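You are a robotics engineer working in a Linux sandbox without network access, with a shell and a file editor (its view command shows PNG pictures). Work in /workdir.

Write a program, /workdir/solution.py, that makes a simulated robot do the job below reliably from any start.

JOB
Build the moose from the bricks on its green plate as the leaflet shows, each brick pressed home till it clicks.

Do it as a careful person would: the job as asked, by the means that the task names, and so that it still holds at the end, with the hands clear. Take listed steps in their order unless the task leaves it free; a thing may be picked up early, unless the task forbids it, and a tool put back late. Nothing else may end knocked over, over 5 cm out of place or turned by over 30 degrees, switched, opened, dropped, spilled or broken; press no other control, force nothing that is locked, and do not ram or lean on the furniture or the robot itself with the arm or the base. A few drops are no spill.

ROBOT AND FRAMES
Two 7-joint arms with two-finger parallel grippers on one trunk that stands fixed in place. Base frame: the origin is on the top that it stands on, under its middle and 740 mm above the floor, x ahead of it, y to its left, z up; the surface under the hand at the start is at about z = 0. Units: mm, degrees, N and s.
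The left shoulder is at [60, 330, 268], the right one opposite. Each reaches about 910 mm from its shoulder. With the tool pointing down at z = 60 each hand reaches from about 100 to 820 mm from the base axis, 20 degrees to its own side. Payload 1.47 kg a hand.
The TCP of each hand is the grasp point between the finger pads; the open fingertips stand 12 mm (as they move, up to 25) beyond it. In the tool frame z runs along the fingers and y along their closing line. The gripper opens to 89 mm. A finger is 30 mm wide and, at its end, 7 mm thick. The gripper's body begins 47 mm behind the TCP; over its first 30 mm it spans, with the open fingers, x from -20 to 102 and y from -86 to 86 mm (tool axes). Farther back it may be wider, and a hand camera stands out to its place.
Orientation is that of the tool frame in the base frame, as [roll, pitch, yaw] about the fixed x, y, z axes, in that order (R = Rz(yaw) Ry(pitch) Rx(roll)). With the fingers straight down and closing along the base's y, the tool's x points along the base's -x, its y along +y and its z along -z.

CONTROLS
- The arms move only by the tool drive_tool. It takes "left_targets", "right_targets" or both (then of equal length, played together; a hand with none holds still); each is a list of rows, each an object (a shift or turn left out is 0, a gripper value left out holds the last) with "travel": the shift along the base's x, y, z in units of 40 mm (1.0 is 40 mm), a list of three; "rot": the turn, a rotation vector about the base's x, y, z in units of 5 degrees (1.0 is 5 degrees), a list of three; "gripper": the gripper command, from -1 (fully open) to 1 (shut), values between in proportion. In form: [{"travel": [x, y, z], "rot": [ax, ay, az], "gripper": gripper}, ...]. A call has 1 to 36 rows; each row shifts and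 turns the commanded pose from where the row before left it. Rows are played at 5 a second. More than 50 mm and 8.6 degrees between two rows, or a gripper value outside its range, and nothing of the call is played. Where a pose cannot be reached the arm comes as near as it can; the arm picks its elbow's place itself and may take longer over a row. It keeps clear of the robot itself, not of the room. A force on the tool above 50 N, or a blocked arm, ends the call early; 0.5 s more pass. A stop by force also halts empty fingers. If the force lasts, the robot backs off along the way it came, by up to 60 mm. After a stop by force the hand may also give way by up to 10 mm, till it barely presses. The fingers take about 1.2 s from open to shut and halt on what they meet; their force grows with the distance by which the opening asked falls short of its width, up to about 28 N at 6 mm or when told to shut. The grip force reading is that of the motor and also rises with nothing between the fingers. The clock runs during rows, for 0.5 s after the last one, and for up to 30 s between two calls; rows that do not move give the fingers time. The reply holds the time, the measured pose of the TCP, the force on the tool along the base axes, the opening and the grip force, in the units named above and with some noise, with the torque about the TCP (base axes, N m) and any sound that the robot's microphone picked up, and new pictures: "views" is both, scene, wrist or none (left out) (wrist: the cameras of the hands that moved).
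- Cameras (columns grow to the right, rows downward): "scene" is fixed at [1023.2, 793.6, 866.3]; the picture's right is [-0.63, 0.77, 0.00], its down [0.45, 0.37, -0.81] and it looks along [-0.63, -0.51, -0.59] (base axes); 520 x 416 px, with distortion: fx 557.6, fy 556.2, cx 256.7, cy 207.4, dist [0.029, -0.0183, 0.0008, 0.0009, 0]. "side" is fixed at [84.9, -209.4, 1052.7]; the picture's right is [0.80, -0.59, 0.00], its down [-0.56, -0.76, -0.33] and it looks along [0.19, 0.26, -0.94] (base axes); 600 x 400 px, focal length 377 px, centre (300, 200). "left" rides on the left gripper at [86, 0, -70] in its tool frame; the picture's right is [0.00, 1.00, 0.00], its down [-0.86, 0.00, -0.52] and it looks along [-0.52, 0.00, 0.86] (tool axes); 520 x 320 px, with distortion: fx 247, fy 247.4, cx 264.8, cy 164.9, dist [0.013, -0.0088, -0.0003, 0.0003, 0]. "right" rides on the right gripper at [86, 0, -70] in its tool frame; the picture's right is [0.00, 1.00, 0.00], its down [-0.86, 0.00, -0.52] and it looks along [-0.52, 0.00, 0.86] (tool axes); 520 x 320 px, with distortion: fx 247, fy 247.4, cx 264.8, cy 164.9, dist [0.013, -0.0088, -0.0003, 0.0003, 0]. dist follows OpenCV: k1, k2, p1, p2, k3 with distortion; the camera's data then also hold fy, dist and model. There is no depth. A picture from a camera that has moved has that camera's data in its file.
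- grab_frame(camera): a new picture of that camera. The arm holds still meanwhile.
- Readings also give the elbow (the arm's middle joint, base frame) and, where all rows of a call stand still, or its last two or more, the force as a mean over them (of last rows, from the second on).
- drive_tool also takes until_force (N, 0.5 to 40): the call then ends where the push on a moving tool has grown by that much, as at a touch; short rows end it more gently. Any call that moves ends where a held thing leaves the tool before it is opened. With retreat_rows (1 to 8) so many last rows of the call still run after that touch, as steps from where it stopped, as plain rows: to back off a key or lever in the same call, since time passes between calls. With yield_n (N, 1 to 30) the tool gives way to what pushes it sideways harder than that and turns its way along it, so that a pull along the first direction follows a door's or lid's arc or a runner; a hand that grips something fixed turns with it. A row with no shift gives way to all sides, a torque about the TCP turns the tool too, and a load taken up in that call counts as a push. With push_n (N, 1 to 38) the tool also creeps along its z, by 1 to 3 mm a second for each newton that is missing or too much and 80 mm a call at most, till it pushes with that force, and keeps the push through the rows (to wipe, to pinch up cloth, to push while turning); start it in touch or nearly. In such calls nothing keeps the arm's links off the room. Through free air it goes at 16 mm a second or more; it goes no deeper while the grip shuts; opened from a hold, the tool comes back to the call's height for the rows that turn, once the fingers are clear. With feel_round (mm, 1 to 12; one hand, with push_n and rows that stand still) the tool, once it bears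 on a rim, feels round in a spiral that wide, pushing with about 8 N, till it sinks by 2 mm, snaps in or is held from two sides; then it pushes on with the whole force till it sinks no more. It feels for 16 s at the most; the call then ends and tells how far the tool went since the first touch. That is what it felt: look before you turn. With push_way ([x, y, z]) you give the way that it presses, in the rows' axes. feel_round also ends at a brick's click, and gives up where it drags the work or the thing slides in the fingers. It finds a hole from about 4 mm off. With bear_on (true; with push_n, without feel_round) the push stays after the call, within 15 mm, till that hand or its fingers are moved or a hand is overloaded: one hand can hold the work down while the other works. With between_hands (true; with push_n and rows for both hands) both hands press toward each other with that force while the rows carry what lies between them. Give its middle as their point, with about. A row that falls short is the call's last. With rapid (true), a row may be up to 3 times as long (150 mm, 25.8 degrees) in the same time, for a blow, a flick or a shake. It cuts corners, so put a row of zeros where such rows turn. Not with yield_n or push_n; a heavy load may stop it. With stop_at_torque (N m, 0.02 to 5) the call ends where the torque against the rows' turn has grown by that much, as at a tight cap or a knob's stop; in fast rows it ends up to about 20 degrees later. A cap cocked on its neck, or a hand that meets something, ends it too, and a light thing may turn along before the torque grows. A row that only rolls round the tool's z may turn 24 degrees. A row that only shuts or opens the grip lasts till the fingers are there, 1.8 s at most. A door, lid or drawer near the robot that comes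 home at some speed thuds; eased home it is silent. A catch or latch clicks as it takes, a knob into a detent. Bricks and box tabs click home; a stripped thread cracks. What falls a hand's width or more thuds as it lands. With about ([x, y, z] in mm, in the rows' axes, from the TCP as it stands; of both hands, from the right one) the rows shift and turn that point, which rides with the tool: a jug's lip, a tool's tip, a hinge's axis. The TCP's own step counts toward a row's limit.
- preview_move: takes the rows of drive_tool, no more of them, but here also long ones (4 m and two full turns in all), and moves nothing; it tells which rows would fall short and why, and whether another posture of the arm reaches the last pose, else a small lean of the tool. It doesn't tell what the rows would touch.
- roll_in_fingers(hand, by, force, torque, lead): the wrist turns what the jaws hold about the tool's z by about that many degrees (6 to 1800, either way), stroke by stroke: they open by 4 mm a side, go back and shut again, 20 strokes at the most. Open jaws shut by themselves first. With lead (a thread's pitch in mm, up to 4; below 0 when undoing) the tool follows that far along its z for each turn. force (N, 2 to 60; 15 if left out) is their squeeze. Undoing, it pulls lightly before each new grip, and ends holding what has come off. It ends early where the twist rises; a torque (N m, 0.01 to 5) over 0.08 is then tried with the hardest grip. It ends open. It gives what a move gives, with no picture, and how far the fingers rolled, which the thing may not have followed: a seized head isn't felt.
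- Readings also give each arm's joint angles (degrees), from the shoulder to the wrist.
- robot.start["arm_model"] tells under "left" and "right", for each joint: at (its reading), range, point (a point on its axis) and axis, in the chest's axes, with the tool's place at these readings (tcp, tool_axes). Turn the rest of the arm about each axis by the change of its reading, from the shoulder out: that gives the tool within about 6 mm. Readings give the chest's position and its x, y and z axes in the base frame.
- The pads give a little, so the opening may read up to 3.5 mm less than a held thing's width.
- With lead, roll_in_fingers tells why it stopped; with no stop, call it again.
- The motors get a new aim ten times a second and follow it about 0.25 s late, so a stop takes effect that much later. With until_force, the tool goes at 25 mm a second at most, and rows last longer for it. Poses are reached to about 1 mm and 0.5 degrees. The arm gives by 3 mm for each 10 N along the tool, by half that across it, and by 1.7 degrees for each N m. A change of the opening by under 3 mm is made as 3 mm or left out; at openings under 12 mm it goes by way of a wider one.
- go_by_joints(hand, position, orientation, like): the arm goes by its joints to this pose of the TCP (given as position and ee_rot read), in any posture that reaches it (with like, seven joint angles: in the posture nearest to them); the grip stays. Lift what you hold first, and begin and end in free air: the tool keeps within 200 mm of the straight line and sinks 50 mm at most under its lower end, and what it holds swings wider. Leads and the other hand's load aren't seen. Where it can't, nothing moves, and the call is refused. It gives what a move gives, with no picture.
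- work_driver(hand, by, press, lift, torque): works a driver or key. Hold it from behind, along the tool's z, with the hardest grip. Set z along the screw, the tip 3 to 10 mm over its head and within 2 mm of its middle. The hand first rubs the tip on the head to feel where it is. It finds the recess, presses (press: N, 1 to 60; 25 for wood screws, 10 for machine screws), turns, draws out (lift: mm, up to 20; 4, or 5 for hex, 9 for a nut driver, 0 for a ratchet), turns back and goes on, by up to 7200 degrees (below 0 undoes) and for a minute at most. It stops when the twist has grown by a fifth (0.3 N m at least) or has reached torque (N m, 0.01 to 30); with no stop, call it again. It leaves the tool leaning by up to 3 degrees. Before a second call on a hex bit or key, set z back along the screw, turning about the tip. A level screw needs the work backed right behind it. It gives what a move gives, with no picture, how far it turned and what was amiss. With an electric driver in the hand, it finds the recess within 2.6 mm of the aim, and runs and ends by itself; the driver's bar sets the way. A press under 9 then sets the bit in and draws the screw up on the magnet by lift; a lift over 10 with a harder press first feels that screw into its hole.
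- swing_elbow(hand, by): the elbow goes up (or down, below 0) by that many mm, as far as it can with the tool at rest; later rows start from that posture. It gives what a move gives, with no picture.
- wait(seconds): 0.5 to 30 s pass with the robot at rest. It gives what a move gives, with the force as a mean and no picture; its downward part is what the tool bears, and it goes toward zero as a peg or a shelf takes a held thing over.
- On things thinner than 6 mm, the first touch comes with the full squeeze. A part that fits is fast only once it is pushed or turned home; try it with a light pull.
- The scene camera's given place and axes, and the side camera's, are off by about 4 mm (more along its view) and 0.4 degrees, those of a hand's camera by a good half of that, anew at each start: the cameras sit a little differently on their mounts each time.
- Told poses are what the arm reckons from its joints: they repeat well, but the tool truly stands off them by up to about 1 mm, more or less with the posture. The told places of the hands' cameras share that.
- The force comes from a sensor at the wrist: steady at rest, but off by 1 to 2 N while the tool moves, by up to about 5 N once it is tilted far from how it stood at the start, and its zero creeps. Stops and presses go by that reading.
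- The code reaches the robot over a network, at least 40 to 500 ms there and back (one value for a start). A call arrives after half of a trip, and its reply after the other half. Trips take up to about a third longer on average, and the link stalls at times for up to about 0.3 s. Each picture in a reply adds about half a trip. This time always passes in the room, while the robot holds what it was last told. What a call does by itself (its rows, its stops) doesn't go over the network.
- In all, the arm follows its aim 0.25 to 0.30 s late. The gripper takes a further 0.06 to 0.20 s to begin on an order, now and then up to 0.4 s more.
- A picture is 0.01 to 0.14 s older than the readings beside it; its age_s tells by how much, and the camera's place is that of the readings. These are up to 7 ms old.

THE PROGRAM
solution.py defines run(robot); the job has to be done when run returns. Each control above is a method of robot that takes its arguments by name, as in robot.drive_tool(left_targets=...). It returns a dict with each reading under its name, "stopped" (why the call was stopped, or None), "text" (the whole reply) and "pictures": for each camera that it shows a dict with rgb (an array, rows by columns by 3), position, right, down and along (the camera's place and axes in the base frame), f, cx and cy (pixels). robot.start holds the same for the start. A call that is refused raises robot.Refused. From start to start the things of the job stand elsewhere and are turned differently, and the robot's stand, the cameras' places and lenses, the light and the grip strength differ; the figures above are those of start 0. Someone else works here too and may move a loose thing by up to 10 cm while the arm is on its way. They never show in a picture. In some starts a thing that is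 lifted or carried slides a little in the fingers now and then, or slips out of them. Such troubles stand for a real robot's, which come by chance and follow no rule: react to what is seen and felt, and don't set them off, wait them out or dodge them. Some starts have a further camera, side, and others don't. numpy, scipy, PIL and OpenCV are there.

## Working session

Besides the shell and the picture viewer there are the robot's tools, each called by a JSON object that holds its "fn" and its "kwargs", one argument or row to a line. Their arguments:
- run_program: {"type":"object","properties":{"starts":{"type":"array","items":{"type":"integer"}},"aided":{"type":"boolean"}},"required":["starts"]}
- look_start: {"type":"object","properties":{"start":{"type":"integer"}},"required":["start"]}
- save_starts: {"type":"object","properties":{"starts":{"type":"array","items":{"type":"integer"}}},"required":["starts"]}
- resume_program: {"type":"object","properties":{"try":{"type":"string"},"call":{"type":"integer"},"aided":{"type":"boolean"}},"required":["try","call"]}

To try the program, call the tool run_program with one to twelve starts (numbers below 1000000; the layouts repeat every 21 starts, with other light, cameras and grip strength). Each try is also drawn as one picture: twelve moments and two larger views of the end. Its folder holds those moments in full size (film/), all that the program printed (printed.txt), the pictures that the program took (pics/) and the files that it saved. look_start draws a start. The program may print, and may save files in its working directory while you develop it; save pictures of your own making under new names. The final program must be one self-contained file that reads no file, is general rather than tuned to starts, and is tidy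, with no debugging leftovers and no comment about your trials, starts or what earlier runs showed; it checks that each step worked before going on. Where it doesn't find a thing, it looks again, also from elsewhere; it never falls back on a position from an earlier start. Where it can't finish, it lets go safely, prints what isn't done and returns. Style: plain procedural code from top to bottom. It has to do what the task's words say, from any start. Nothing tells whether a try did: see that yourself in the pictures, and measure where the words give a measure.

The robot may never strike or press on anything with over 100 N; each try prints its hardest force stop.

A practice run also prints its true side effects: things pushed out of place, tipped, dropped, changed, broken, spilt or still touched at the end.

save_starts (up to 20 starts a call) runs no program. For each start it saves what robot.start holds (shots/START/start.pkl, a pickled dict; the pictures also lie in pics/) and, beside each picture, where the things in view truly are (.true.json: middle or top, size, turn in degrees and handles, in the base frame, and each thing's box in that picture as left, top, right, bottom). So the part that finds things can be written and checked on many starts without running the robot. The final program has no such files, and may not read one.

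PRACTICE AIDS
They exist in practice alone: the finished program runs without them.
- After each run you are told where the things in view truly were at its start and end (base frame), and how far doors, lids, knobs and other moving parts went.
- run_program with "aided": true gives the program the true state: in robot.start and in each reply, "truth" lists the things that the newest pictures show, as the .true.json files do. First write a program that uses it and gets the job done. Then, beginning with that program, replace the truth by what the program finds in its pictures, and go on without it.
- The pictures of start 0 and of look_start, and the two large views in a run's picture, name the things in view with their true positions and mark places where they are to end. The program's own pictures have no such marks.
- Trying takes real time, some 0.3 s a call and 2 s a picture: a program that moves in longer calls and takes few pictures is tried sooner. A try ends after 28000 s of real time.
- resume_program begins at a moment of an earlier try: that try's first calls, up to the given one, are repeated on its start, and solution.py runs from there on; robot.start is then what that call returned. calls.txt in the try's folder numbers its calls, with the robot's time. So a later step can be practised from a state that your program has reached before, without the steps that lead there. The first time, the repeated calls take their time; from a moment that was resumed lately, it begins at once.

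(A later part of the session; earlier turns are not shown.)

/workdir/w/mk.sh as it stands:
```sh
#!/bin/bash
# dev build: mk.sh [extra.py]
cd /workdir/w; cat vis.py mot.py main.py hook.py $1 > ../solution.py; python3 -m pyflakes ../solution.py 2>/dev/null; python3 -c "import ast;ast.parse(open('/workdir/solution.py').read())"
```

```bash
cd /workdir/w && cat main.py
```

```text
# ---------------------------------------------------------------- looking over the table

def survey(height):
    """Pictures of the whole table, by both hands at once."""
    views = []
    for hand, side in SIDE.items():
        go_by_joints(hand, hanging((350, 480 * side, 300), 90 * side))
    for x, y, yaw in SURVEY:
        ends = {hand: hanging((x, y * side, height), yaw * side) for hand, side in SIDE.items()}
        rows = {hand: rows_through(hand, [ends[hand]]) for hand in SIDE}
        count = max(map(len, rows.values())) + 1
        for first in range(0, count, 36):
            order('drive_tool', **{hand + '_targets': (rows[hand] + [{}] * count)[first:min(first + 36, count)] for hand in SIDE},
                  views='wrist' if first + 36 >= count else 'none')
        for hand in SIDE:
            AIM[hand] = ends[hand] if np.abs(difference(tool_of(hand), ends[hand])).max() < 2 else tool_of(hand)
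            views.append(snapshot(hand))
    return views


def views_of(place, outlooks, hands):
    """Pictures of a place, each from about a given side and height, as far as these hands get there."""
    views = []
    for yaw, height in outlooks:
        options = []
        for hand, more, away in product(hands, (0, 30, -30), (0, 70, 140)):
            tool = hanging(place * [1, 1, 0] + Z * height - turn(Z * (yaw + more)) @ X * away, yaw + more)
            boxes = carried_boxes(tool, OPEN, SCENE['load'].get(hand))
            if within_reach(hand, tool) and gaps(boxes, obstacles() + STAND).min() > 20:
                options.append((effort(hand, tool) / 3 + abs(more) / 20 + away / 50 + 2 * (hand != SCENE['hand']), hand, tool))
        for _, hand, tool in sorted(options, key=lambda option: option[0])[:4]:
            make_ready(hand)
            if travel(hand, tool, None if hand in SCENE['load'] else OPEN):
                SCENE['hand'] = hand
                views.append(look(hand))
                break
    return views


def model_edges(built):
    parts = [SHAPES['plate']['edges']]
    for piece in built:
        frame, edges = seat(piece), SHAPES[piece[1]]['edges']
        parts.append(np.c_[apply(frame, edges[:, :3]), (edges[:, 3:12].reshape(-1, 3) @ frame[:3, :3].T).reshape(-1, 9), edges[:, 12:]])
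    return np.concatenate(parts)


def levelled(plate):
    """A plate whose middle is well on the mat lies flat on it."""
    if off_mat(SCENE['mat'], plate[:3, 3]) > -25:
        return plate
    return pose(np.r_[plate[:2, 3], MAT], turn(Z * np.degrees(np.arctan2(plate[1, 0], plate[0, 0]))))


def fit_model(views, start, built, hiding=(), near=None):
    """The pose of the plate with these pieces on it, truest near a place on it, and how well the views bear it out."""
    edges = model_edges(built)
    if near is not None:
        edges[:, 13] *= 1.5 / (1 + (np.linalg.norm(edges[:, :3] - near, axis=1) / 45) ** 2)

    def boxes(frame):
        return model_boxes(frame, built, studs=0, grow=-0.5) + list(hiding)

    frame = refine(views, edges, levelled(start), [6, 6, 0.7, 0.2, 0.2, 6], (4, 3, 2, 1.5, 1, 1, 0.7), boxes)
    return frame, evidence(views, edges, frame, boxes(frame))[1]


def gauge(views, plate):
    """Calibrate the cameras on the plate, and take their height from the ground that it lies on."""
    plate = calibrate(views, plate)
    flat = off_mat(SCENE['mat'], plate[:3, 3]) < 0
    error = plate[2, 3] - MAT if flat else apply(plate, corners(SHAPES['plate']))[:, 2].min()
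    for hand in SIDE:
        MOUNT[hand] = MOUNT[hand] @ pose(error * np.array([0, -0.514, 0.857]))
    return raised(plate, -error)


def take_stock():
    """Find the mat, the plate and the loose pieces, and calibrate the cameras on the plate."""
    for hand in SIDE:
        drive(hand, [raised(AIM[hand], 330 - AIM[hand][2, 3])])
    views = survey(200)
    SCENE['mat'] = find_mat(views)
    plate = find_plate(views)
    near = [view for hand in SIDE for view in best_views([view for view in views if view['hand'] == hand], plate[:3, 3], 6, 60)]
    SCENE['plate'] = gauge(near, plate)
    close = []
    for hand in SIDE:
        azimuth = posture(hand, hanging(plate[:3, 3], 0))[1]
        close += views_of(plate[:3, 3], [(azimuth + 180 + twist * SIDE[hand], height) for twist, height in CALIBRATION], [hand])
    SCENE['plate'] = levelled(gauge(near + close, SCENE['plate']))
    SCENE['mat'] = find_mat(views)
    note('plate', np.round(SCENE['plate'][:3, 3], 1), against('plate', SCENE['plate']), len(close), [np.round(difference(MOUNT[h], pose()), 1).tolist() for h in SIDE])  #dev
    update_loose(views + close, work_region(SCENE['mat']), 40)


def update_loose(views, region, tries):
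    """Strike off the loose things that the views don't bear out, and add those that they show in a region."""
    bricks = model_boxes(SCENE['plate'], SCENE['built'], grow=2)[1:]
    views = [screened(view, bricks) for view in views] if bricks else views
    kept = []
    for thing in SCENE['loose']:
        showing = best_views(views, middle_of(SHAPES[thing['shape']], thing['pose']), 4)
        if len(showing) < 2 or refit(thing, showing)[1] > 0.12:
            kept.append(thing)
    known = kept + [{'shape': 'plate', 'pose': SCENE['plate']}]
    SCENE['loose'] = kept + find_things(views, SCENE['mat'], known, NAMES, region, tries)
    wanted = sort_out()
    note('  loose', len(kept), [(t['shape'], np.round(t['pose'][:3, 3]).astype(int).tolist(), round(t['pose'][2, 2], 1), round(t['mean'], 2)) for t in SCENE['loose'][len(kept):] if tries < 30 or t['mean'] < 0.2], 'missing', [k + len(SCENE['built']) for k, t in enumerate(wanted) if not t])  #dev
    SCENE['loose'] = [thing for thing in SCENE['loose'] if thing['mean'] > 0.25 or any(thing is other for other in wanted)]


def model_stands(views, hiding=(), near=None):
    """Whether the views show the model about where it was; if so, its pose is brought up to date."""
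    plate, mean = fit_model(views, SCENE['plate'], SCENE['built'], hiding, near)
    edges = model_edges(SCENE['built'])
    scores = [evidence(views, edges, frame, model_boxes(frame, SCENE['built'], studs=0, grow=-0.5) + list(hiding))[1]
              for frame in (plate @ pose(PITCH * way) for way in (0 * X, X, -X, Y, -Y))]
    note('  model', np.round(difference(plate, SCENE['plate']), 1), '%.2f' % mean, np.round(scores, 2), against('plate', plate))  #dev
    if mean < 0.13 or scores[0] < max(scores):
        return False
    SCENE['plate'] = levelled(plate)
    return True


def find_model(views):
    """Find the model anew; tells whether the views show it."""
    plate, edges = find_plate(views), model_edges(SCENE['built'])
    showing = best_views(views, plate[:3, 3], 4, 60)
    starts = [plate @ pose(PITCH * (i * X + j * Y), turn(Z * yaw)) for i, j, yaw in product((-1, 0, 1), (-1, 0, 1), (0, 180))]
    fits = [fit_model(showing, start, SCENE['built']) for start in starts] if showing else [(plate, 0)]
    plate, mean = max(fits, key=lambda fit: fit[1])
    note('  found model', np.round(difference(plate, SCENE['plate']), 1), '%.2f' % mean, against('plate', plate))  #dev
    if mean > 0.13:
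        SCENE['plate'] = levelled(plate)
    return mean > 0.13


def search_height():
    return 240 if len(SCENE['built']) > 11 else 190


def look_around(place, radius):
    """Look over a patch of the table again from three sides."""
    views = views_of(place, [(yaw, search_height()) for yaw in (180, 60, -60)], SIDE)
    if views:
        cells = grid_points(*AREA, CELL, 0)
        update_loose(views, work_region(SCENE['mat']) & (np.linalg.norm((cells - place)[..., :2], axis=-1) < radius), 10)


def look_everywhere():
    for hand in SIDE:
        park(hand)
    views = survey(search_height() + 10)
    if not model_stands(best_views(views, SCENE['plate'][:3, 3], 4, 60) or views):
        find_model(views)
    update_loose(views, work_region(SCENE['mat']), 25)


def sort_out():
    """Decide which loose thing is which of the pieces still to be built."""
    wanted = LEAFLET[len(SCENE['built']):]
    things = match_up(SCENE['loose'], wanted)
    for piece, thing in zip(wanted, things):
        if thing:
            thing.update(shape=piece[1], pose=thing['options'][piece[1]]['pose'])
    return things


# ---------------------------------------------------------------- choosing grips

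def within_reach(hand, tool):
    distance, _, _, twist = posture(hand, tool)[:4]
    return 170 < distance < 670 and abs(twist) < 160


def effort(hand, tool):
    distance, azimuth, _, twist = posture(hand, tool)[:4]
    return ((distance - 400) / 150) ** 2 + (twist / 110) ** 4 + (azimuth / 70) ** 2


def room(tool, span, opening, others):
    """The least gap that the hand keeps on its way in to a pose and as it shuts."""
    boxes = hand_boxes(tool, span)[:2] + hand_boxes(tool, opening) + hand_boxes(backed(tool, 35), opening) + hand_boxes(backed(tool, LOOK), opening)
    found = gaps(boxes, others + STAND)
    return min(found[:2].min(), found[2:4].min(), found[4:].min() - 3)


def opening_for(tool, span, others):
    """The room that the hand has at a grip, up to as much as it needs, and the opening that leaves it the most."""
    if gaps(hand_boxes(tool, span), ground_boxes()).min() < 0.5:
        return -1, span
    return max((min(room(tool, span, span + more, others), 5), span + more) for more in (8, 14))


def building_grips(piece):
    """The tool's poses in a piece's frame from which it can be pressed on."""
    name = piece[1]
    shape = SHAPES[name]
    slide = {'2x4': -8, 'slope': -3, 'long slope': -4}.get(name, 0)
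    tips = 2.2 if name == 'flat' else 7
    return [hanging((slide, 0, tips + finger_reach(2 * shape['half'][1])), yaw) for yaw in range(0, 360, {'round': 30, '2x2': 90}.get(name, 180))]


def spins(name):
    return [pose(rotation=turn(Z * yaw)) for yaw in range(0, 360, SHAPES[name]['repeat'] or 30)]


def building_plans(thing, piece):
    """Ways to take a thing straight to its seat, the easiest first."""
    name, plans = piece[1], []
    span = 2 * SHAPES[name]['half'][1]
    if thing['pose'][2, 2] < 0.8:
        return plans
    others = obstacles(thing)
    for grip in building_grips(piece):
        end = SCENE['plate'] @ seat(piece) @ grip
        end_room = gaps(hand_boxes(raised(end, 2.5 * (name == 'flat')), span + 7), others + STAND).min()
        for spin in spins(name) * int(end_room > -0.5):
            start = thing['pose'] @ spin @ grip
            hands = [hand for hand in SIDE if within_reach(hand, start) and within_reach(hand, end)]
            start_room, opening = opening_for(start, span, others) if hands else (0, 0)
            for hand in hands * int(start_room > 1.5):
                cost = effort(hand, start) + effort(hand, end) - 0.5 * start_room - 0.5 * min(end_room, 2)
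                cost += abs(posture(hand, start)[3] - posture(hand, end)[3]) / 200 + (hand != SCENE['hand']) * 0.8
                plans.append({'hand': hand, 'grip': spin @ grip, 'span': span, 'opening': opening, 'end': end, 'cost': cost, 'spin': spin})
    return sorted(plans, key=lambda plan: plan['cost'])


def turns_to_go(name, rotation):
    """How many quarter turns in the fingers set a piece upright."""
    axis = np.abs(rotation[2]).argmax()
    if axis == 2:
        return 0 if rotation[2, 2] > 0 else 2
    return 1 if axis == 0 or name in ('2x2', '2x3', '2x4', 'round') else 2


def covered(name, grip, span):
    """How much of a piece's side a pad covers, in square mm."""
    shape = SHAPES[name]
    steps = np.linspace(-0.9, 0.9, 10)
    spots = np.array(np.meshgrid(steps, steps, steps)).reshape(3, -1).T * shape['half'] * ([0, 0, 1] if name == 'round' else 1) + Z * shape['half'][2]
    solid = spots[:, 2] < (np.interp(spots[:, 0], [PITCH - shape['half'][0], shape['half'][0]], [HIGH, LIP]) if shape['sloped'] else np.inf)
    x, _, z = apply(inverse(grip), spots).T
    return (solid & (np.abs(x) < 15) & (np.abs(z - finger_reach(span) + 15) < 15)).mean() * 8 * shape['half'].prod() / span


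def resting_grips(name, frame):
    """Every way to take a resting piece: the tool's pose in the piece's frame, the span and the tool's pitch."""
    half, up = SHAPES[name]['half'], np.abs(frame[2, :3]).argmax()
    downward = -np.sign(frame[2, up]) * np.eye(3)[up]
    if name == 'round':
        lines = turn(np.outer(range(0, 360, 30), Z)) @ Y if up == 2 else [np.cross(Z, downward), np.cross(downward, Z)]
    else:
        lines = [sign * np.eye(3)[k] for k in range(3) for sign in (1, -1) if k != up and half[k] < 35 and (k > 0 or not SHAPES[name]['sloped'])]
    for line in lines:
        studs = STUD_HIGH * abs(line[2])
        span = 2 * (half[0] if name == 'round' else np.abs(line) @ half) + studs
        level = pose(Z * (half[2] + studs / 2), np.c_[np.cross(line, downward), line, downward])
        length = np.abs(level[:3, 0]) @ half
        for pitch in range(-60, 61, 15):
            for slide in (0, -6, 6) + (12 - length, length - 12) * int(length > 20):
                depth = min(half[up] - 2 - 15 * abs(np.sin(np.radians(pitch))), 6)
                grip = backed(level @ pose((slide, 0, depth), turn(Y * pitch)), finger_reach(span))
                if covered(name, grip, span) > (15 if name == 'flat' else 70):
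                    yield grip, span, pitch


def free_spots(thing):
    """Places on the mat with room around them, the handiest first."""
    cells = grid_points((150, -400), (520, 400), 15, MAT).reshape(-1, 3)
    radius = SHAPES[thing['shape']]['radius']
    free = np.minimum(footprint(SHAPES['plate'], SCENE['plate'], cells) - 50, -off_mat(SCENE['mat'], cells))
    for other in SCENE['loose']:
        if other is not thing:
            free = np.minimum(free, footprint(SHAPES[other['shape']], other['pose'], cells))
    cost = np.linalg.norm(cells - thing['pose'][:3, 3], axis=1) / 3 + np.linalg.norm(cells - SCENE['plate'][:3, 3], axis=1) / 2
    cost += np.abs(cells[:, 0] - 350) / 2 + 8 * (radius + 45 - free).clip(0)
    spots = []
    for cell in cells[cost.argsort()]:
        if all(np.linalg.norm(cell - spot) > 70 for spot in spots) and len(spots) < 6:
            spots.append(cell)
    return spots


def setting_down(hand, name, grip, span, pitch, spots, others):
    """The tool's pose that sets a held piece down on one of the spots, nearest to upright, and how far it then drops."""
    rotations = [turn(Y * lean) for lean in (pitch - 90, pitch, pitch + 90) if abs(lean) <= 60]
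    tilt = min(rotations, key=lambda rotation: turns_to_go(name, DOWN @ rotation @ grip[:3, :3].T))
    for spot in spots:
        ends = [resting(SHAPES[name], turn(Z * yaw) @ DOWN @ tilt @ grip[:3, :3].T, spot, MAT) @ grip for yaw in range(0, 360, 30)]
        for end in sorted(ends, key=lambda end: effort(hand, end))[:5]:
            drop = max(0, 1 - gaps(hand_boxes(end, span), ground_boxes()).min())
            if within_reach(hand, end) and room(raised(end, drop), span, span + 10, others) > 5:
                return raised(end, drop), drop
< truncated lines 298-314 >
... turns = min(turns_to_go(name, DOWN @ turn(Y * lean) @ grip[:3, :3].T) for lean in (pitch - 90, pitch, pitch + 90) if abs(lean) <= 60)
        if turns < max(turns_to_go(name, frame[:3, :3]), 1):
            end, drop = setting_down(hand, name, grip, span, pitch, spots, others)
            if drop < 8:
                yield {'hand': hand, 'grip': grip, 'span': span, 'opening': opening, 'end': end}


def first_feasible(plans, thing, most):
    """The first plan that the arm can follow; of plans that are nearly alike only one is tried."""
    tried = []
    for plan in plans:
        if not any(plan['hand'] == other['hand'] and np.linalg.norm(difference(plan['grip'], other['grip'])[3:]) < 10 for other in tried):
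            if feasible(plan, thing):
                return plan
            tried.append(plan)
            if len(tried) == most:
                break
    return None


def feasible(plan, thing):
    """Whether the arm can follow a plan from where it stands."""
    hand, start = plan['hand'], thing['pose'] @ plan['grip']
    above, over = backed(start, LOOK), raised(plan['end'], HOVER)
    load = {'shape': thing['shape'], 'grip': inverse(plan['grip'])}
    make_ready(hand)
    there = route(hand, AIM[hand], above, plan['opening'], None, obstacles())
    onward = route(hand, backed(start, LIFT), over, plan['span'], load, obstacles(thing))
    good = bool(there and onward) and in_reach(hand, there + [start, backed(start, LIFT)] + onward + [plan['end']])
    if not good: note('   no', hand, np.round(posture(hand, start)), bool(there), bool(onward), NOW['preview'][NOW['preview'].find('(row'):][:70] if there and onward else '')  #dev
    return good


# ---------------------------------------------------------------- handling

def refit(thing, views):
    """A loose thing's pose by close views, and how well they bear it out."""
    shape, frame = SHAPES[thing['shape']], thing['pose']
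    gap = off_mat(SCENE['mat'], frame[:3, 3])
    level = abs(gap) > shape['radius'] + 5 or angle_between(frame[:3, 2], Z) < 4
    if level and frame[2, 2] > 0.8:
        frame = pose(np.r_[frame[:2, 3], MAT * (gap < 0)], turn(Z * np.degrees(np.arctan2(frame[1, 0], frame[0, 0]))))
    frame = refine(views, shape['edges'], frame, [5, 5, 0.5, 0.2, 0.2, 10] if level else [4, 4, 2, 4, 4, 8], (4, 3, 2, 1.5, 1, 1, 0.7))
    score, mean = evidence(views, shape['edges'], frame)
    return frame, mean, score


def recognise(thing, view):
    """Bring a thing's pose and possible shapes up to date by a close view; tells whether it is still there."""
    view = screened(view, model_boxes(SCENE['plate'], SCENE['built'], grow=2)[1:])
    others = [other for other in SCENE['loose'] if other is not thing] + [{'shape': 'plate', 'pose': SCENE['plate']}]
    pool = guesses([view], middle_of(SHAPES[thing['shape']], thing['pose']), SCENE['mat'], NAMES)
    frame, mean, score = refit(thing, [view])
    pool.append({'shape': thing['shape'], 'pose': frame, 'score': 1.1 * score, 'mean': mean})
    seen = next((found for found in settle(pool, others) if overlap(found, thing)), None)
    note('  seen', np.round(difference(frame, thing['pose']), 1), '%.2f' % mean, against(thing['shape'], frame), seen and ' '.join('%s %.0f' % (k, o['score']) for k, o in list(seen['options'].items())[:3]))  #dev
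    if seen is None or seen['mean'] < 0.12:
        return False
    if mean > 0.12:
        for name, option in seen['options'].items():
            option['score'] += 0.3 * thing['options'].get(name, {'score': 0})['score']
    thing.update(max(seen['options'].values(), key=lambda option: option['score']), options=seen['options'])
    return True


def holding(hand):
    return hand in SCENE['load'] and width_of(hand) > SCENE['load'][hand]['span'] - 5


def pick(plan, thing):
    """Take a loose thing as planned; tells whether the hand holds it."""
    hand, name, expected = plan['hand'], thing['shape'], thing['pose']
    SCENE['hand'] = hand
    if not travel(hand, backed(expected @ plan['grip'], LOOK), plan['opening']):
        return False
    if not recognise(thing, look(hand)):
        forget(thing)
        look_around(expected[:3, 3], 150)
        return False
    wanted = sort_out()
    change = difference(thing['pose'], expected)
    if thing['shape'] != name or np.linalg.norm(change[:3]) > 6 or np.linalg.norm(change[3:]) > 8 or not any(thing is other for other in wanted):
        return False
    start = thing['pose'] @ plan['grip']
    if drive(hand, [backed(start, 24)]) and drive(hand, [start], step=5, until_force=4):
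        set_width(hand, max(plan['span'] - 8, 0))
        if abs(width_of(hand) - plan['span'] + 1) > 1.5 or NOW['reading'][hand + '_gripper_force'] < 20 or len(SCENE['built']) == 0: note('  shut', width_of(hand), NOW['reading'][hand + '_gripper_force'], force_of(hand))  #dev
        if abs(width_of(hand) - plan['span'] + 1) < 2.5:
            forget(thing)
            grip = squared(inverse(tool_of(hand)) @ thing['pose'], inverse(plan['grip']))
            SCENE['load'][hand] = dict(thing, grip=grip, span=plan['span'])
            return drive(hand, [backed(start, LIFT)], step=25)
        set_width(hand, plan['opening'])
    drive(hand, [backed(AIM[hand], 45)])
    forget(thing)
    look_around(expected[:3, 3], 80)
    return False


def forget(thing):
    SCENE['loose'] = [other for other in SCENE['loose'] if other is not thing]


def squared(seen, planned):
    """The pads centre a piece and square it; along them it stays where it was."""
    change = difference(seen, planned)
    return nudged(planned, change * [1, 0, 1, 0, 1, 0])


def fit_load(view, load):
    """The held piece's pose in the tool's frame, and how well the view bears it out."""
    edges, tool = SHAPES[load['shape']]['edges'], view['tool']
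    frame = refine([view], edges, tool @ load['grip'], [3, 1, 0.7, 0.3, 2, 0.3], (2, 1.5, 1, 1, 0.7), axes=tool[:3, :3])
    return inverse(tool) @ frame, evidence([view], edges, frame)[1]


def sidestep(piece):
    """The way, in the plate's frame, that leads a piece away from a neighbour in its own layer."""
    for other in SCENE['built']:
        apart = seat(piece)[:3, 3] - seat(other)[:3, 3]
        if abs(apart[1]) + abs(apart[2]) < 1 and abs(apart[0]) < SHAPES[piece[1]]['half'][0] + SHAPES[other[1]]['half'][0] + 1:
            return unit(apart)
    return np.zeros(3)


def studs_under(piece):
    """The studs that take a piece, in the plate's frame."""
    studs = []
    for name, frame in [('plate', pose())] + [(other[1], seat(other)) for other in SCENE['built']]:
        studs += list(apply(frame, SHAPES[name]['studs']))
    studs = np.array(studs)
    return studs[(np.abs(studs[:, 2] - seat(piece)[2, 3]) < 1) & (footprint(SHAPES[piece[1]], seat(piece), studs) < 0)]


def push_home(hand, seated, pivot, limit, deepest=-np.inf):
    """Press toward a pose in short steps, free of side force, and rock a little at the end; tells whether it clicked."""
    normal, clicks = SCENE['plate'][:3, 2], NOW['clicks']
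    start, zero = tool_of(hand)[:3, 3], force_of(hand)
    outward = turn(Z * posture(hand, seated)[1]) @ X
    rocks = [X, -X + Y, -X - Y, X - Y, X + Y, -X]
    depth, slant = (start - seated[:3, 3]) @ normal + 1.5, 1.2
    log = []  #dev
    for _ in range(14):
        force, moved, rock = force_of(hand) - zero, tool_of(hand)[:3, 3] - start, np.zeros(3)
        height = (tool_of(hand) - seated)[:3, 3] @ normal
        if height < deepest:
            break
        if force @ normal > limit - 3:
            if not rocks or height > 2:
                break
            rock = 0.8 * rocks.pop(0)
        aside = 0.25 * force - 0.6 * moved - slant * outward
        step = aside - normal * (aside @ normal + depth)
        went = command(hand, [pose(pivot + step, turn(rock)) @ pose(-pivot) @ AIM[hand]], step=3.5)
        log.append('%.1f/%.0f' % ((tool_of(hand) - seated)[:3, 3] @ normal, (force_of(hand) - zero) @ normal) + 'r' * int(rock.any()))  #dev
        if NOW['clicks'] > clicks or not went:
            break
        depth = np.clip(0.5 * (limit - (force_of(hand) - zero) @ normal), 0, 3.4)
        slant = 0.25 * depth
    note('  push', ' '.join(log), 'CLICK' * (NOW['clicks'] - clicks), 'from', np.round((start - seated[:3, 3])[:2], 1), 'drift', np.round(tool_of(hand)[:2, 3] - start[:2], 1), np.round(force_of(hand)[:2], 1))  #dev
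    command(hand, [pose(tool_of(hand)[:3, 3] + 0.15 * (force_of(hand) - zero) * [1, 1, 0], seated[:3, :3])], step=6)
    return NOW['clicks'] > clicks


def push_limit(piece):
    return min(14 + 3.2 * len(studs_under(piece)), 42)


def press_on(plan, piece):
    """Carry the held piece to its seat and press it home; tells whether it is."""
    hand = plan['hand']
    load, target = SCENE['load'][hand], seat(piece)
    load['grip'] = load['grip'] @ plan['spin']

    def tool_at(height, aside=0.0):
        return SCENE['plate'] @ pose(Z * height + aside * sidestep(piece)) @ target @ inverse(load['grip'])

    def line_up(bearing):
        view = look(hand)
        grip, held = fit_load(view, load)
        note('  load', np.round(difference(grip, load['grip']), 1), '%.2f' % held)  #dev
        if not holding(hand) or not model_stands([view], shape_boxes(piece[1], view['tool'] @ grip, grow=0.5), target[:3, 3]):
            return False
        load['grip'] = pose(grip[:3, 3], load['grip'][:3, :3])
        if bearing:
            frame = view['tool'] @ load['grip']
            frame = raised(frame, STUD_HIGH - difference(frame, SCENE['plate'] @ target)[2])
            frame = refine([view], SHAPES[piece[1]]['edges'], frame, [2, 2, 0.05, 0.1, 0.1, 0.3], (1.5, 1, 1, 0.7))
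            note('  bearing', np.round(difference(frame, SCENE['plate'] @ target), 1), np.round(difference(inverse(view['tool']) @ frame, load['grip']), 1))  #dev
            load['grip'][:3, 3] = (inverse(view['tool']) @ frame)[:3, 3]
        return True

    if not travel(hand, tool_at(HOVER)) or not line_up(False):
        return False
    if sidestep(piece).any() and not (drive(hand, [tool_at(HOVER - 3, 2)]) and drive(hand, [tool_at(8, 2)], step=5, until_force=3)):
        return False
    checkpoint('press', plan=plan, piece=piece)  #dev
    for _ in range(4):
        if not drive(hand, [tool_at(7)], step=10):
            return False
        home_in(hand, tool_at(7))
        pivot = apply(SCENE['plate'], studs_under(piece).mean(0))
        home = push_home(hand, tool_at(0), pivot, push_limit(piece), 2.4 if piece[1] == 'flat' else -np.inf)
        if home or difference(tool_of(hand), tool_at(0))[2] < 2.8:
            set_width(hand, load['span'] + 7)
            del SCENE['load'][hand]
            drive(hand, [raised(AIM[hand], 35)], step=20)
            return home or thumb_press(hand, piece)
        if not line_up(True):
            return False
    return False


def thumb_press(hand, piece):
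    """Press a piece that sits on its studs home with the fingertips; tells whether it clicked."""
    shape, frame = SHAPES[piece[1]], SCENE['plate'] @ seat(piece)
    pivot = apply(SCENE['plate'], studs_under(piece).mean(0))
    width = 0 if piece[1] == 'round' else 12
    top = apply(frame, shape['studs'].mean(0)) if shape['sloped'] else pivot + frame[:3, 2] * shape['height']
    seated = backed(pose(top, AIM[hand][:3, :3]), STUD_HIGH + finger_reach(width))
    set_width(hand, width)
    home = drive(hand, [backed(seated, 7)], step=10) and push_home(hand, seated, pivot, push_limit(piece) + 6)
    drive(hand, [raised(AIM[hand], 35)], step=20)
    return home


def put_down(hand, end):
    """Set the held piece down on a free spot."""
    load = SCENE['load'][hand]
    shape = SHAPES[load['shape']]
    if not travel(hand, raised(end, HOVER)) or not drive(hand, [raised(end, 8)], step=20):
        return
    drive(hand, [raised(end, -3)], step=2, until_force=2)
    frame = tool_of(hand) @ load['grip']
    set_width(hand, load['span'] + 10)
    del SCENE['load'][hand]
    drive(hand, [backed(AIM[hand], LIFT)], step=20)
    load['pose'] = resting(shape, (end @ load['grip'])[:3, :3], middle_of(shape, frame), MAT)
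    load['options'] = {load['shape']: dict(load['options'][load['shape']], pose=load['pose'], score=load['score'])}
    SCENE['loose'].append(load)


def free_hand(hand):
    """After a step that failed: set down what the hand still holds, or look for what it has lost."""
    load = SCENE['load'][hand]
    drive(hand, [raised(AIM[hand], 30)], step=15)
    if holding(hand):
        tool = AIM[hand]
        load['pose'] = tool @ load['grip']
        pitch = np.degrees(np.arcsin(tool[2, 0]))
        end, _ = setting_down(hand, load['shape'], inverse(load['grip']), load['span'], -pitch, free_spots(load), obstacles())
        if end is not None:
            put_down(hand, end)
    if hand in SCENE['load'] and not holding(hand):
        note('  LOST', np.round(AIM[hand][:3, 3]))  #dev
        del SCENE['load'][hand]
        look_around(AIM[hand][:3, 3], 170)


def in_the_way(piece, thing):
    """A loose thing that keeps the fingers from a piece's seat, or None."""
    end = SCENE['plate'] @ seat(piece) @ building_grips(piece)[0]
    boxes = hand_boxes(end, 2 * SHAPES[piece[1]]['half'][1] + 7)[:6] + shape_boxes(piece[1], SCENE['plate'] @ seat(piece))
    return next((other for other in SCENE['loose'] if other is not thing and gaps(boxes, shape_boxes(other['shape'], other['pose'])).min() < 2), None)


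def build(piece):
    """One piece of the leaflet; tells whether it is home."""
    for _ in range(10):
        for hand in list(SCENE['load']):
            free_hand(hand)
        thing = sort_out()[0]
        if thing is None:
            look_everywhere()
            continue
        plan = first_feasible(building_plans(thing, piece), thing, 5)
        note(len(SCENE['built']), *piece[:2], np.round(thing['pose'][:3, 3]), plan and '%s %.1f' % (plan['hand'], plan['cost']), 't', NOW['reading']['clock'], int(_tm.time() - _T0))  #dev
        if plan:
            if pick(plan, thing) and press_on(plan, piece):
                return True
            continue
        thing = in_the_way(piece, thing) or thing
        plan = first_feasible(moving_plans(thing), thing, 25)
        if plan is None:
            return False
        note('  move', plan['hand'], np.round(posture(plan['hand'], thing['pose'] @ plan['grip'])), np.round(plan['end'][:3, 3]))  #dev
        if pick(plan, thing):
            put_down(plan['hand'], plan['end'])
    return False


def run(robot):
    NOW.update(robot=robot, reading=robot.start, clicks=0)
    AIM.update({hand: tool_of(hand) for hand in SIDE})
    SCENE.update(loose=[], built=[], load={}, hand='left')
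    if not resume():  #dev
        take_stock()
    for piece in LEAFLET[len(SCENE['built']):]:
        checkpoint('step')  #dev
        if not build(piece):
            print('Not done:', piece)
            break
        SCENE['built'].append(piece)
    for hand in SIDE:
        park(hand)
    final_check()  #dev
```

```bash
cd /workdir/w && sed -n 330,380p vis.py; echo ------; sed -n 295,317p main.py; cat t4.py t5.py sv.py dev.py exp.py
```

```text
            total += ((2 * edge_strength(tensor, normals) - energy) / (energy + 1) - chance) @ weights
            weight += weights.sum()
    return total / max(len(views), 1), total / weight


def edge_equations(view, edges, frame, reach, boxes=()):
    """For each edge point: how a twist moves it across itself, how far off the picture's edge lies, and a weight."""
    points, pixels, normals, scale, weights, _ = outline(view, edges, frame, boxes)
    if len(points) < 10:
        return np.zeros((0, 6)), np.zeros(0), np.zeros(0)
    window = np.maximum(reach * scale, 1.0)
    steps = np.arange(-int(2 * window.max()) - 1, int(2 * window.max()) + 1.1)
    tensor = sample(view['tensor'], pixels[:, None] + steps[:, None] * normals[:, None])
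    across, energy = edge_strength(tensor, normals[:, None]), tensor[..., 0] + tensor[..., 2]
    quality = np.maximum(2 * across - energy, 0) / (energy + 2.5)
    size = np.sqrt(across)
    before, here, after = size[:, :-2], size[:, 1:-1], size[:, 2:]
    offset = steps[1:-1] + np.clip(0.5 * (after - before) / np.maximum(2 * here - before - after, 1e-6), -0.5, 0.5)
    merit = ((here >= before) & (here > after)) * quality[:, 1:-1] * np.exp(-0.5 * (offset / window[:, None]) ** 2)
    best = np.arange(len(points)), merit.argmax(1)
    push = np.c_[normals, -((pixels - view['centre']) * normals).sum(1) / view['f']] @ camera(view)[:3, :3].T * scale[:, None]
    return np.c_[push, np.cross(points, push)], offset[best], weights * merit[best] ** 2 / (merit.sum(1) + 1e-6)


def about(frame):
    """Turns a small motion about a frame's origin (mm, degrees) into a twist about the base's origin."""
    twist = np.eye(6)
    twist[:3, 3:] = np.cross(np.eye(3), frame[:3, 3])
    twist[:, 3:] *= np.pi / 180
    return twist


def refine(views, edges, start, freedom, reaches=(2.5, 2, 1.5, 1, 1, 0.7), boxes=lambda frame: (), axes=np.eye(3)):
    """Draw a pose onto the views' edges; freedom tells how far it may shift along and turn about the axes."""
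    both = np.kron(np.eye(2), axes)
    frame, stiffness = start, both @ np.diag(1 / np.array(freedom, float) ** 2) @ both.T
    for reach in reaches:
        slopes, offsets, weights = map(np.concatenate, zip(*[edge_equations(view, edges, frame, reach, boxes(frame)) for view in views]))
        slopes = slopes @ about(frame)
        weighted = slopes.T * weights / 2
        frame = nudged(frame, np.linalg.solve(weighted @ slopes + stiffness, weighted @ offsets - stiffness @ difference(frame, start)))
    return frame


def search(views, shape, frames, shift, step=1.5):
    """The best of these poses of a shape when each may slide level by up to shift, with its score."""
    edges, frames = shape['edges'], np.array(frames)
    middle = middle_of(shape, frames[0]) + Z * 0.3 * shape['height']
    size = fft.next_fast_len(int(2 * (shape['radius'] + shift + 14) / step))
    low = middle[:2] - size * step / 2
    points = edges[:, :3] @ frames[:, :3, :3].transpose(0, 2, 1) + frames[:, None, :3, 3]
------
            drop = max(0, 1 - gaps(hand_boxes(end, span), ground_boxes()).min())
            if within_reach(hand, end) and room(raised(end, drop), span, span + 10, others) > 5:
                return raised(end, drop), drop
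    return None, np.inf


def moving_plans(thing):
    """Ways to take a thing to a free spot on the mat, upright or a turn nearer to it, the easiest first."""
    name, frame = thing['shape'], thing['pose']
    others, spots, starts = obstacles(thing), free_spots(thing), []
    for grip, span, pitch in resting_grips(name, frame):
        start = frame @ grip
        hands = [hand for hand in SIDE if within_reach(hand, start)]
        if hands:
            start_room, opening = opening_for(start, span, others)
            cost = (angle_between(start[:3, 2], -Z) / 30) ** 2 - start_room - min(covered(name, grip, span), 300) / 100
            cost += np.linalg.norm(apply(grip, Z * finger_reach(span))[:2]) / 30
            starts += [(cost + effort(hand, start), hand, grip, span, pitch, opening) for hand in hands if start_room > 0.5]
    for _, hand, grip, span, pitch, opening in sorted(starts, key=lambda item: item[0]):
        turns = min(turns_to_go(name, DOWN @ turn(Y * lean) @ grip[:3, :3].T) for lean in (pitch - 90, pitch, pitch + 90) if abs(lean) <= 60)
        if turns < max(turns_to_go(name, frame[:3, :3]), 1):
            end, drop = setting_down(hand, name, grip, span, pitch, spots, others)
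            if drop < 8:
from dev import *
import time
names=[n for n in SHAPES if n!='plate']
for s in map(int,sys.argv[1:]):
    t0=time.time(); MOUNT.update(left=np.eye(4),right=np.eye(4))
    vs=load(s); T=truth(s)
    f=find_plate(vs); f=calibrate([v for hd in SIDE for v in best_views([v for v in vs if v['hand']==hd],f[:3,3],6,60)],f)
    e=f[2,3]-9 if f[2,2]>np.cos(np.radians(2)) else apply(f,corners(SHAPES['plate']))[:,2].min()
    for k in SIDE: MOUNT[k]=MOUNT[k]@pose(e*np.array([0,-.514,.857]))
    f[2,3]-=e; mat=find_mat(vs)
    th=find_things(vs,mat,[dict(shape='plate',pose=f)],names,work_region(mat),40)
    M=match_up(th,LEAFLET); line=[]; L=[]
    for p,x in zip(LEAFLET,M):
        if x is None: line.append(f'MISSING {p[:2]}'); continue
        fr=x['options'][p[1]]['pose']; ce=apply(fr,Z*(SHAPES[p[1]]['height']+STUD_HIGH)/2); L.append((likeness(x,*p[:2]),p[:2],x['mean']*100,colour_gap(x['tint'],p[0])))
        t=min(T,key=lambda t:np.linalg.norm(t['centre']-ce)); d=np.linalg.norm(t['centre']-ce); tilt=angle_between(fr[:3,2],Z)
        if x['shape']!=p[1]: line.append(f"second {p[1]}/{x['shape']}")
        if p[0]=='beige' and p[1]!='flat':
            if d<20 or tilt>8 or x['score']<8: line.append(f"{p[1]}{np.round(ce).astype(int).tolist()} t{tilt:.0f} s{x['score']:.0f} {np.round(fr[:2,2],1)}")
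        elif (t['colour'],t['shape'])!=p[:2] or d>3.5 or abs(tilt-t['tilt'])>4: line.append(f"BAD {p[:2]}/{t['colour']} {t['shape']} {np.round(ce-t['centre'],1)} tilt {tilt:.0f}/{t['tilt']}")
    rej=[x for x in th if not any(x is m for m in M)]
    print(s,'%.0fs'%(time.time()-t0),'low',[('%.1f %s %s s%.0f c%.1f'%(l,*p,sc,c)) for l,p,sc,c in sorted(L)[:2]],'rej',['%s %.2f l%.1f %s'%(x['shape'],x['mean'],max(likeness(x,*p[:2]) for p in LEAFLET),np.round(x['pose'][:2,3])) for x in rej[:2]],'; '.join(line),flush=True)
    pickle.dump(dict(MOUNT=dict(MOUNT),mat=mat,plate=f,things=th,match=M),open(f'det{s}.pkl','wb'))
import sys; sys.path.insert(0,'/workdir')
import numpy as np, pickle, time
from solution import *
for s in range(21):
  d=pickle.load(open(f'/workdir/w/det{s}.pkl','rb'))
  SCENE.update(hand='left',mat=d['mat'],plate=d['plate'],loose=d['things'],built=[],load={})
  SCENE['loose']=[t for t in sort_out() if t]; L=[]
  for k,piece in enumerate(LEAFLET):
    th=sort_out()[0]; P=building_plans(th,piece)
    if not P:
        t0=time.time(); p=next(moving_plans(th),None)
        L.append(f"{k}:{piece[1]}{np.round(th['pose'][:2,3]).astype(int).tolist()}"+(' NONE' if p is None else f" {p['hand'][0]} r{posture(p['hand'],th['pose']@p['grip'])[0]:.0f} l{angle_between((th['pose']@p['grip'])[:3,2],-Z):.0f}")+(' %.0fs'%(time.time()-t0) if time.time()-t0>2 else ''))
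    SCENE['loose']=[t for t in SCENE['loose'] if t is not th]; SCENE['built'].append(piece)
  print(s,'; '.join(L))
# show stored views with overlays: sv.py run_dir n1 n2 ...
import sys,pickle; sys.path.insert(0,'/workdir')
from solution import *
def loadv(run,n):
    d=pickle.load(open(f'/workdir/runs/{run}/v/{n:03d}.pkl','rb')); MOUNT.update(d['MOUNT']); SCENE.update(d['SCENE'])
    return screened(make_view(d['pic'],d['hand'],d['tool']),d['blockers']+hand_boxes(d['tool'],d['width'])[:6]),d
def draw(view,items=(),z=2,gamma=.6,crop=None):
    im=cv2.resize(((view['rgb'][...,::-1]/255)**gamma*255).astype(np.uint8),None,fx=z,fy=z,interpolation=cv2.INTER_CUBIC)
    for edges,frame,boxes,col in items:
        for u in (outline(view,edges,frame,boxes)[1]+.5)*z-.5: cv2.circle(im,(int(round(u[0]*16)),int(round(u[1]*16))),12,col,-1,cv2.LINE_AA,4)
    return im if crop is None else im[crop[1]*z:crop[3]*z,crop[0]*z:crop[2]*z]
def grid(ims,n):
    ims=ims+[ims[0]*0]*(-len(ims)%n)
    cv2.imwrite('/workdir/w/a.png',np.vstack([np.hstack(ims[i:i+n]) for i in range(0,len(ims),n)]))
if __name__=='__main__':
    ims=[]
    for n in sys.argv[2:]:
        v,d=loadv(sys.argv[1],int(n.rstrip('o')))
        items=[]
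        if n.endswith('o'):
            items=[(model_edges(SCENE['built']),SCENE['plate'],model_boxes(SCENE['plate'],SCENE['built'],studs=0,grow=-.5),(255,0,255))]
            items+=[(SHAPES[t['shape']]['edges'],t['pose'],(),(0,255,255)) for t in SCENE['loose']]
            items+=[(SHAPES[l['shape']]['edges'],v['tool']@l['grip'],(),(255,255,0)) for h,l in SCENE['load'].items() if h==v['hand']]
        ims.append(draw(v,items,z=2,crop=(90,20,430,320)))
    grid(ims,2)
import pickle,sys,json,glob,cv2,numpy as np
sys.path.insert(0,'/workdir/w')
from mont import mont
import vis as V
from vis import *
def fixed_boxes():
    b=[box(pose(),(10,s*330-50,0),(110,s*330+50,330)) for s in (1,-1)]
    b+=[box(pose(),(-50,-50,0),(50,50,42)),box(pose(),(-115,-28,40),(70,28,97)),rod(np.array([0,0,90.]),np.array([-150,0,620.]),20)]
    return b
def load(s):
    P=pickle.load(open(f'/workdir/runs/{9 if s<12 else 10:03d}_start{s}/p.pkl','rb'))
    vs=[]
    for i,p in enumerate(P):
        o=P[i^1]; ot=pose(*o['tcp'])
        vs.append(screened(make_view(p,p['hand'],pose(*p['tcp'])),hand_boxes(pose(*p['tcp']),p['width'])[:6]+STAND+hand_boxes(ot,o['width'])))
    return vs
NAME={'two-by-two brick':'2x2','two-by-three brick':'2x3','two-by-four brick':'2x4','two-by-six brick':'2x6','two-by-six building plate':'flat','two-by-two sloped brick':'slope','two-by-three sloped brick':'long slope','base plate':'plate'}
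def truth(s):
    th={}
    for f in glob.glob(f'/workdir/shots/{s}/pics/*.true.json'):
        for t in json.load(open(f))['things']: th[(t['name'],tuple(t['centre']))]=t
    out=[]
    for k,t in sorted(th.items()):
        c,n=t['name'].split(' ',1)
        if n not in NAME: continue
        sh=NAME[n]; h=(SHAPES[sh]['height']+STUD_HIGH)/2
        z=t['foot_top_z'][0] if t['tilt']==0 else t['centre'][2]-h
        out.append(dict(shape=sh,colour=c,tilt=t['tilt'],centre=np.array(t['centre']),pose=pose([*t['centre'][:2],z],turn(Z*t['yaw']))))
    return out
def crop(view,edges,frame,half=40,z=4,boxes=(),centre=None,gamma=.7):
    c=project(view,frame[:3,3]+Z*10 if centre is None else centre)[0]
    M=np.array([[z,0,-z*(c[0]-half)],[0,z,-z*(c[1]-half)]],float)
    im=cv2.warpAffine(((view['rgb'][...,::-1]/255)**gamma*255).astype(np.uint8),M,(int(2*half*z),)*2,flags=cv2.INTER_CUBIC)
    if edges is not None:
        for u in outline(view,edges,frame,boxes)[1]@M[:,:2].T+M[:,2]: cv2.circle(im,(int(round(u[0]*16)),int(round(u[1]*16))),14,(255,0,255),-1,cv2.LINE_AA,4)
    return im
def run(robot):
    NOW.update(robot=robot, reading=robot.start); resume()
    plan,piece=NOW['more']['plan'],NOW['more']['piece']; hand=plan['hand']; load=SCENE['load'][hand]
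    load['grip'][:3,:3]=inverse(plan['grip'])[:3,:3]@plan['spin'][:3,:3]
    def at(h,dx=0,dy=0): return levelled(SCENE['plate'])@pose((dx,dy,h))@seat(piece)@inverse(load['grip'])
    def show(t): r=NOW['reading']; note(t,np.round(difference(tool_of(hand),at(0)),1),r[hand+'_contact_force'],r[hand+'_torque'],heard(),r['clock'])
    for d in [(2.2,0),(-2.2,0),(0,2.2),(1.6,0),(-1.6,0),(0,1.6),(0,-1.6),(1.1,0),(0,1.1),(0,0)]:
        drive(hand,[at(30)],step=10); v=look(hand)
        g,_=fit_load(v,load); p,_=fit_model([v],SCENE['plate'],[],shape_boxes('2x2',v['tool']@g,grow=.5))
        note(d,'load',np.round(difference(g,load['grip']),1),'plate',np.round(difference(p,levelled(SCENE['plate'])),1)); SCENE['plate']=p
        drive(hand,[at(7,*d)],step=10); home_in(hand,at(7,*d)); show(' above')
        order('drive_tool',**{hand+'_targets':[{}]*6},push_n=15); show(' pushed')
        if difference(tool_of(hand),at(0))[2]<2: break
    if not clicked(): order('drive_tool',**{hand+'_targets':[{}]*6},push_n=22); show(' pushed')
    set_width(hand,39); show('open')
    drive(hand,[at(30)],step=10); show('up'); v=look(hand); p,_=fit_model([v],SCENE['plate'],[piece]); note(np.round(difference(p,levelled(SCENE['plate'])),1))
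```

```bash
cd /workdir/w && time python3 t4.py 20 2 2>&1 | tail -20; ls ../runs | tail -40; free -m
```

```text
20 50s low ['1.0 brown 2x4 s34 c0.3', '1.4 brown 2x6 s22 c0.3'] rej ['round 0.08 l0.6 [319. 449.]', 'round 0.07 l-0.2 [ 200. -419.]'] BAD ('brown', '2x6')/brown 2x4 [ 3.4 15.3  0.3] tilt 1/0; second 2x4/2x6; BAD ('brown', '2x4')/brown 2x6 [  0.8 -15.7   0.1] tilt 1/0
2 48s low ['1.2 yellow 2x2 s48 c0.7', '1.5 brown slope s48 c0.4'] rej [] 
003_start0
004_start0
005_start2
006_start2
007_start1
008_start1
009_start0
009_start1
009_start10
009_start11
009_start2
009_start3
009_start4
009_start5
009_start6
009_start7
009_start8
009_start9
010_start12
010_start13
010_start14
010_start15
010_start16
010_start17
010_start18
010_start19
010_start20
011_start13
012_start13
013_start13
014_start13
015_start13
               total        used        free      shared  buff/cache   available
Mem:            3984         333        3550          13         323        3651
Swap:              0           0           0
real	1m39.008s
user	1m39.141s
sys	0m0.453s
```

```bash
cd /workdir/w && ./mk.sh
```

```text
(no output)
```

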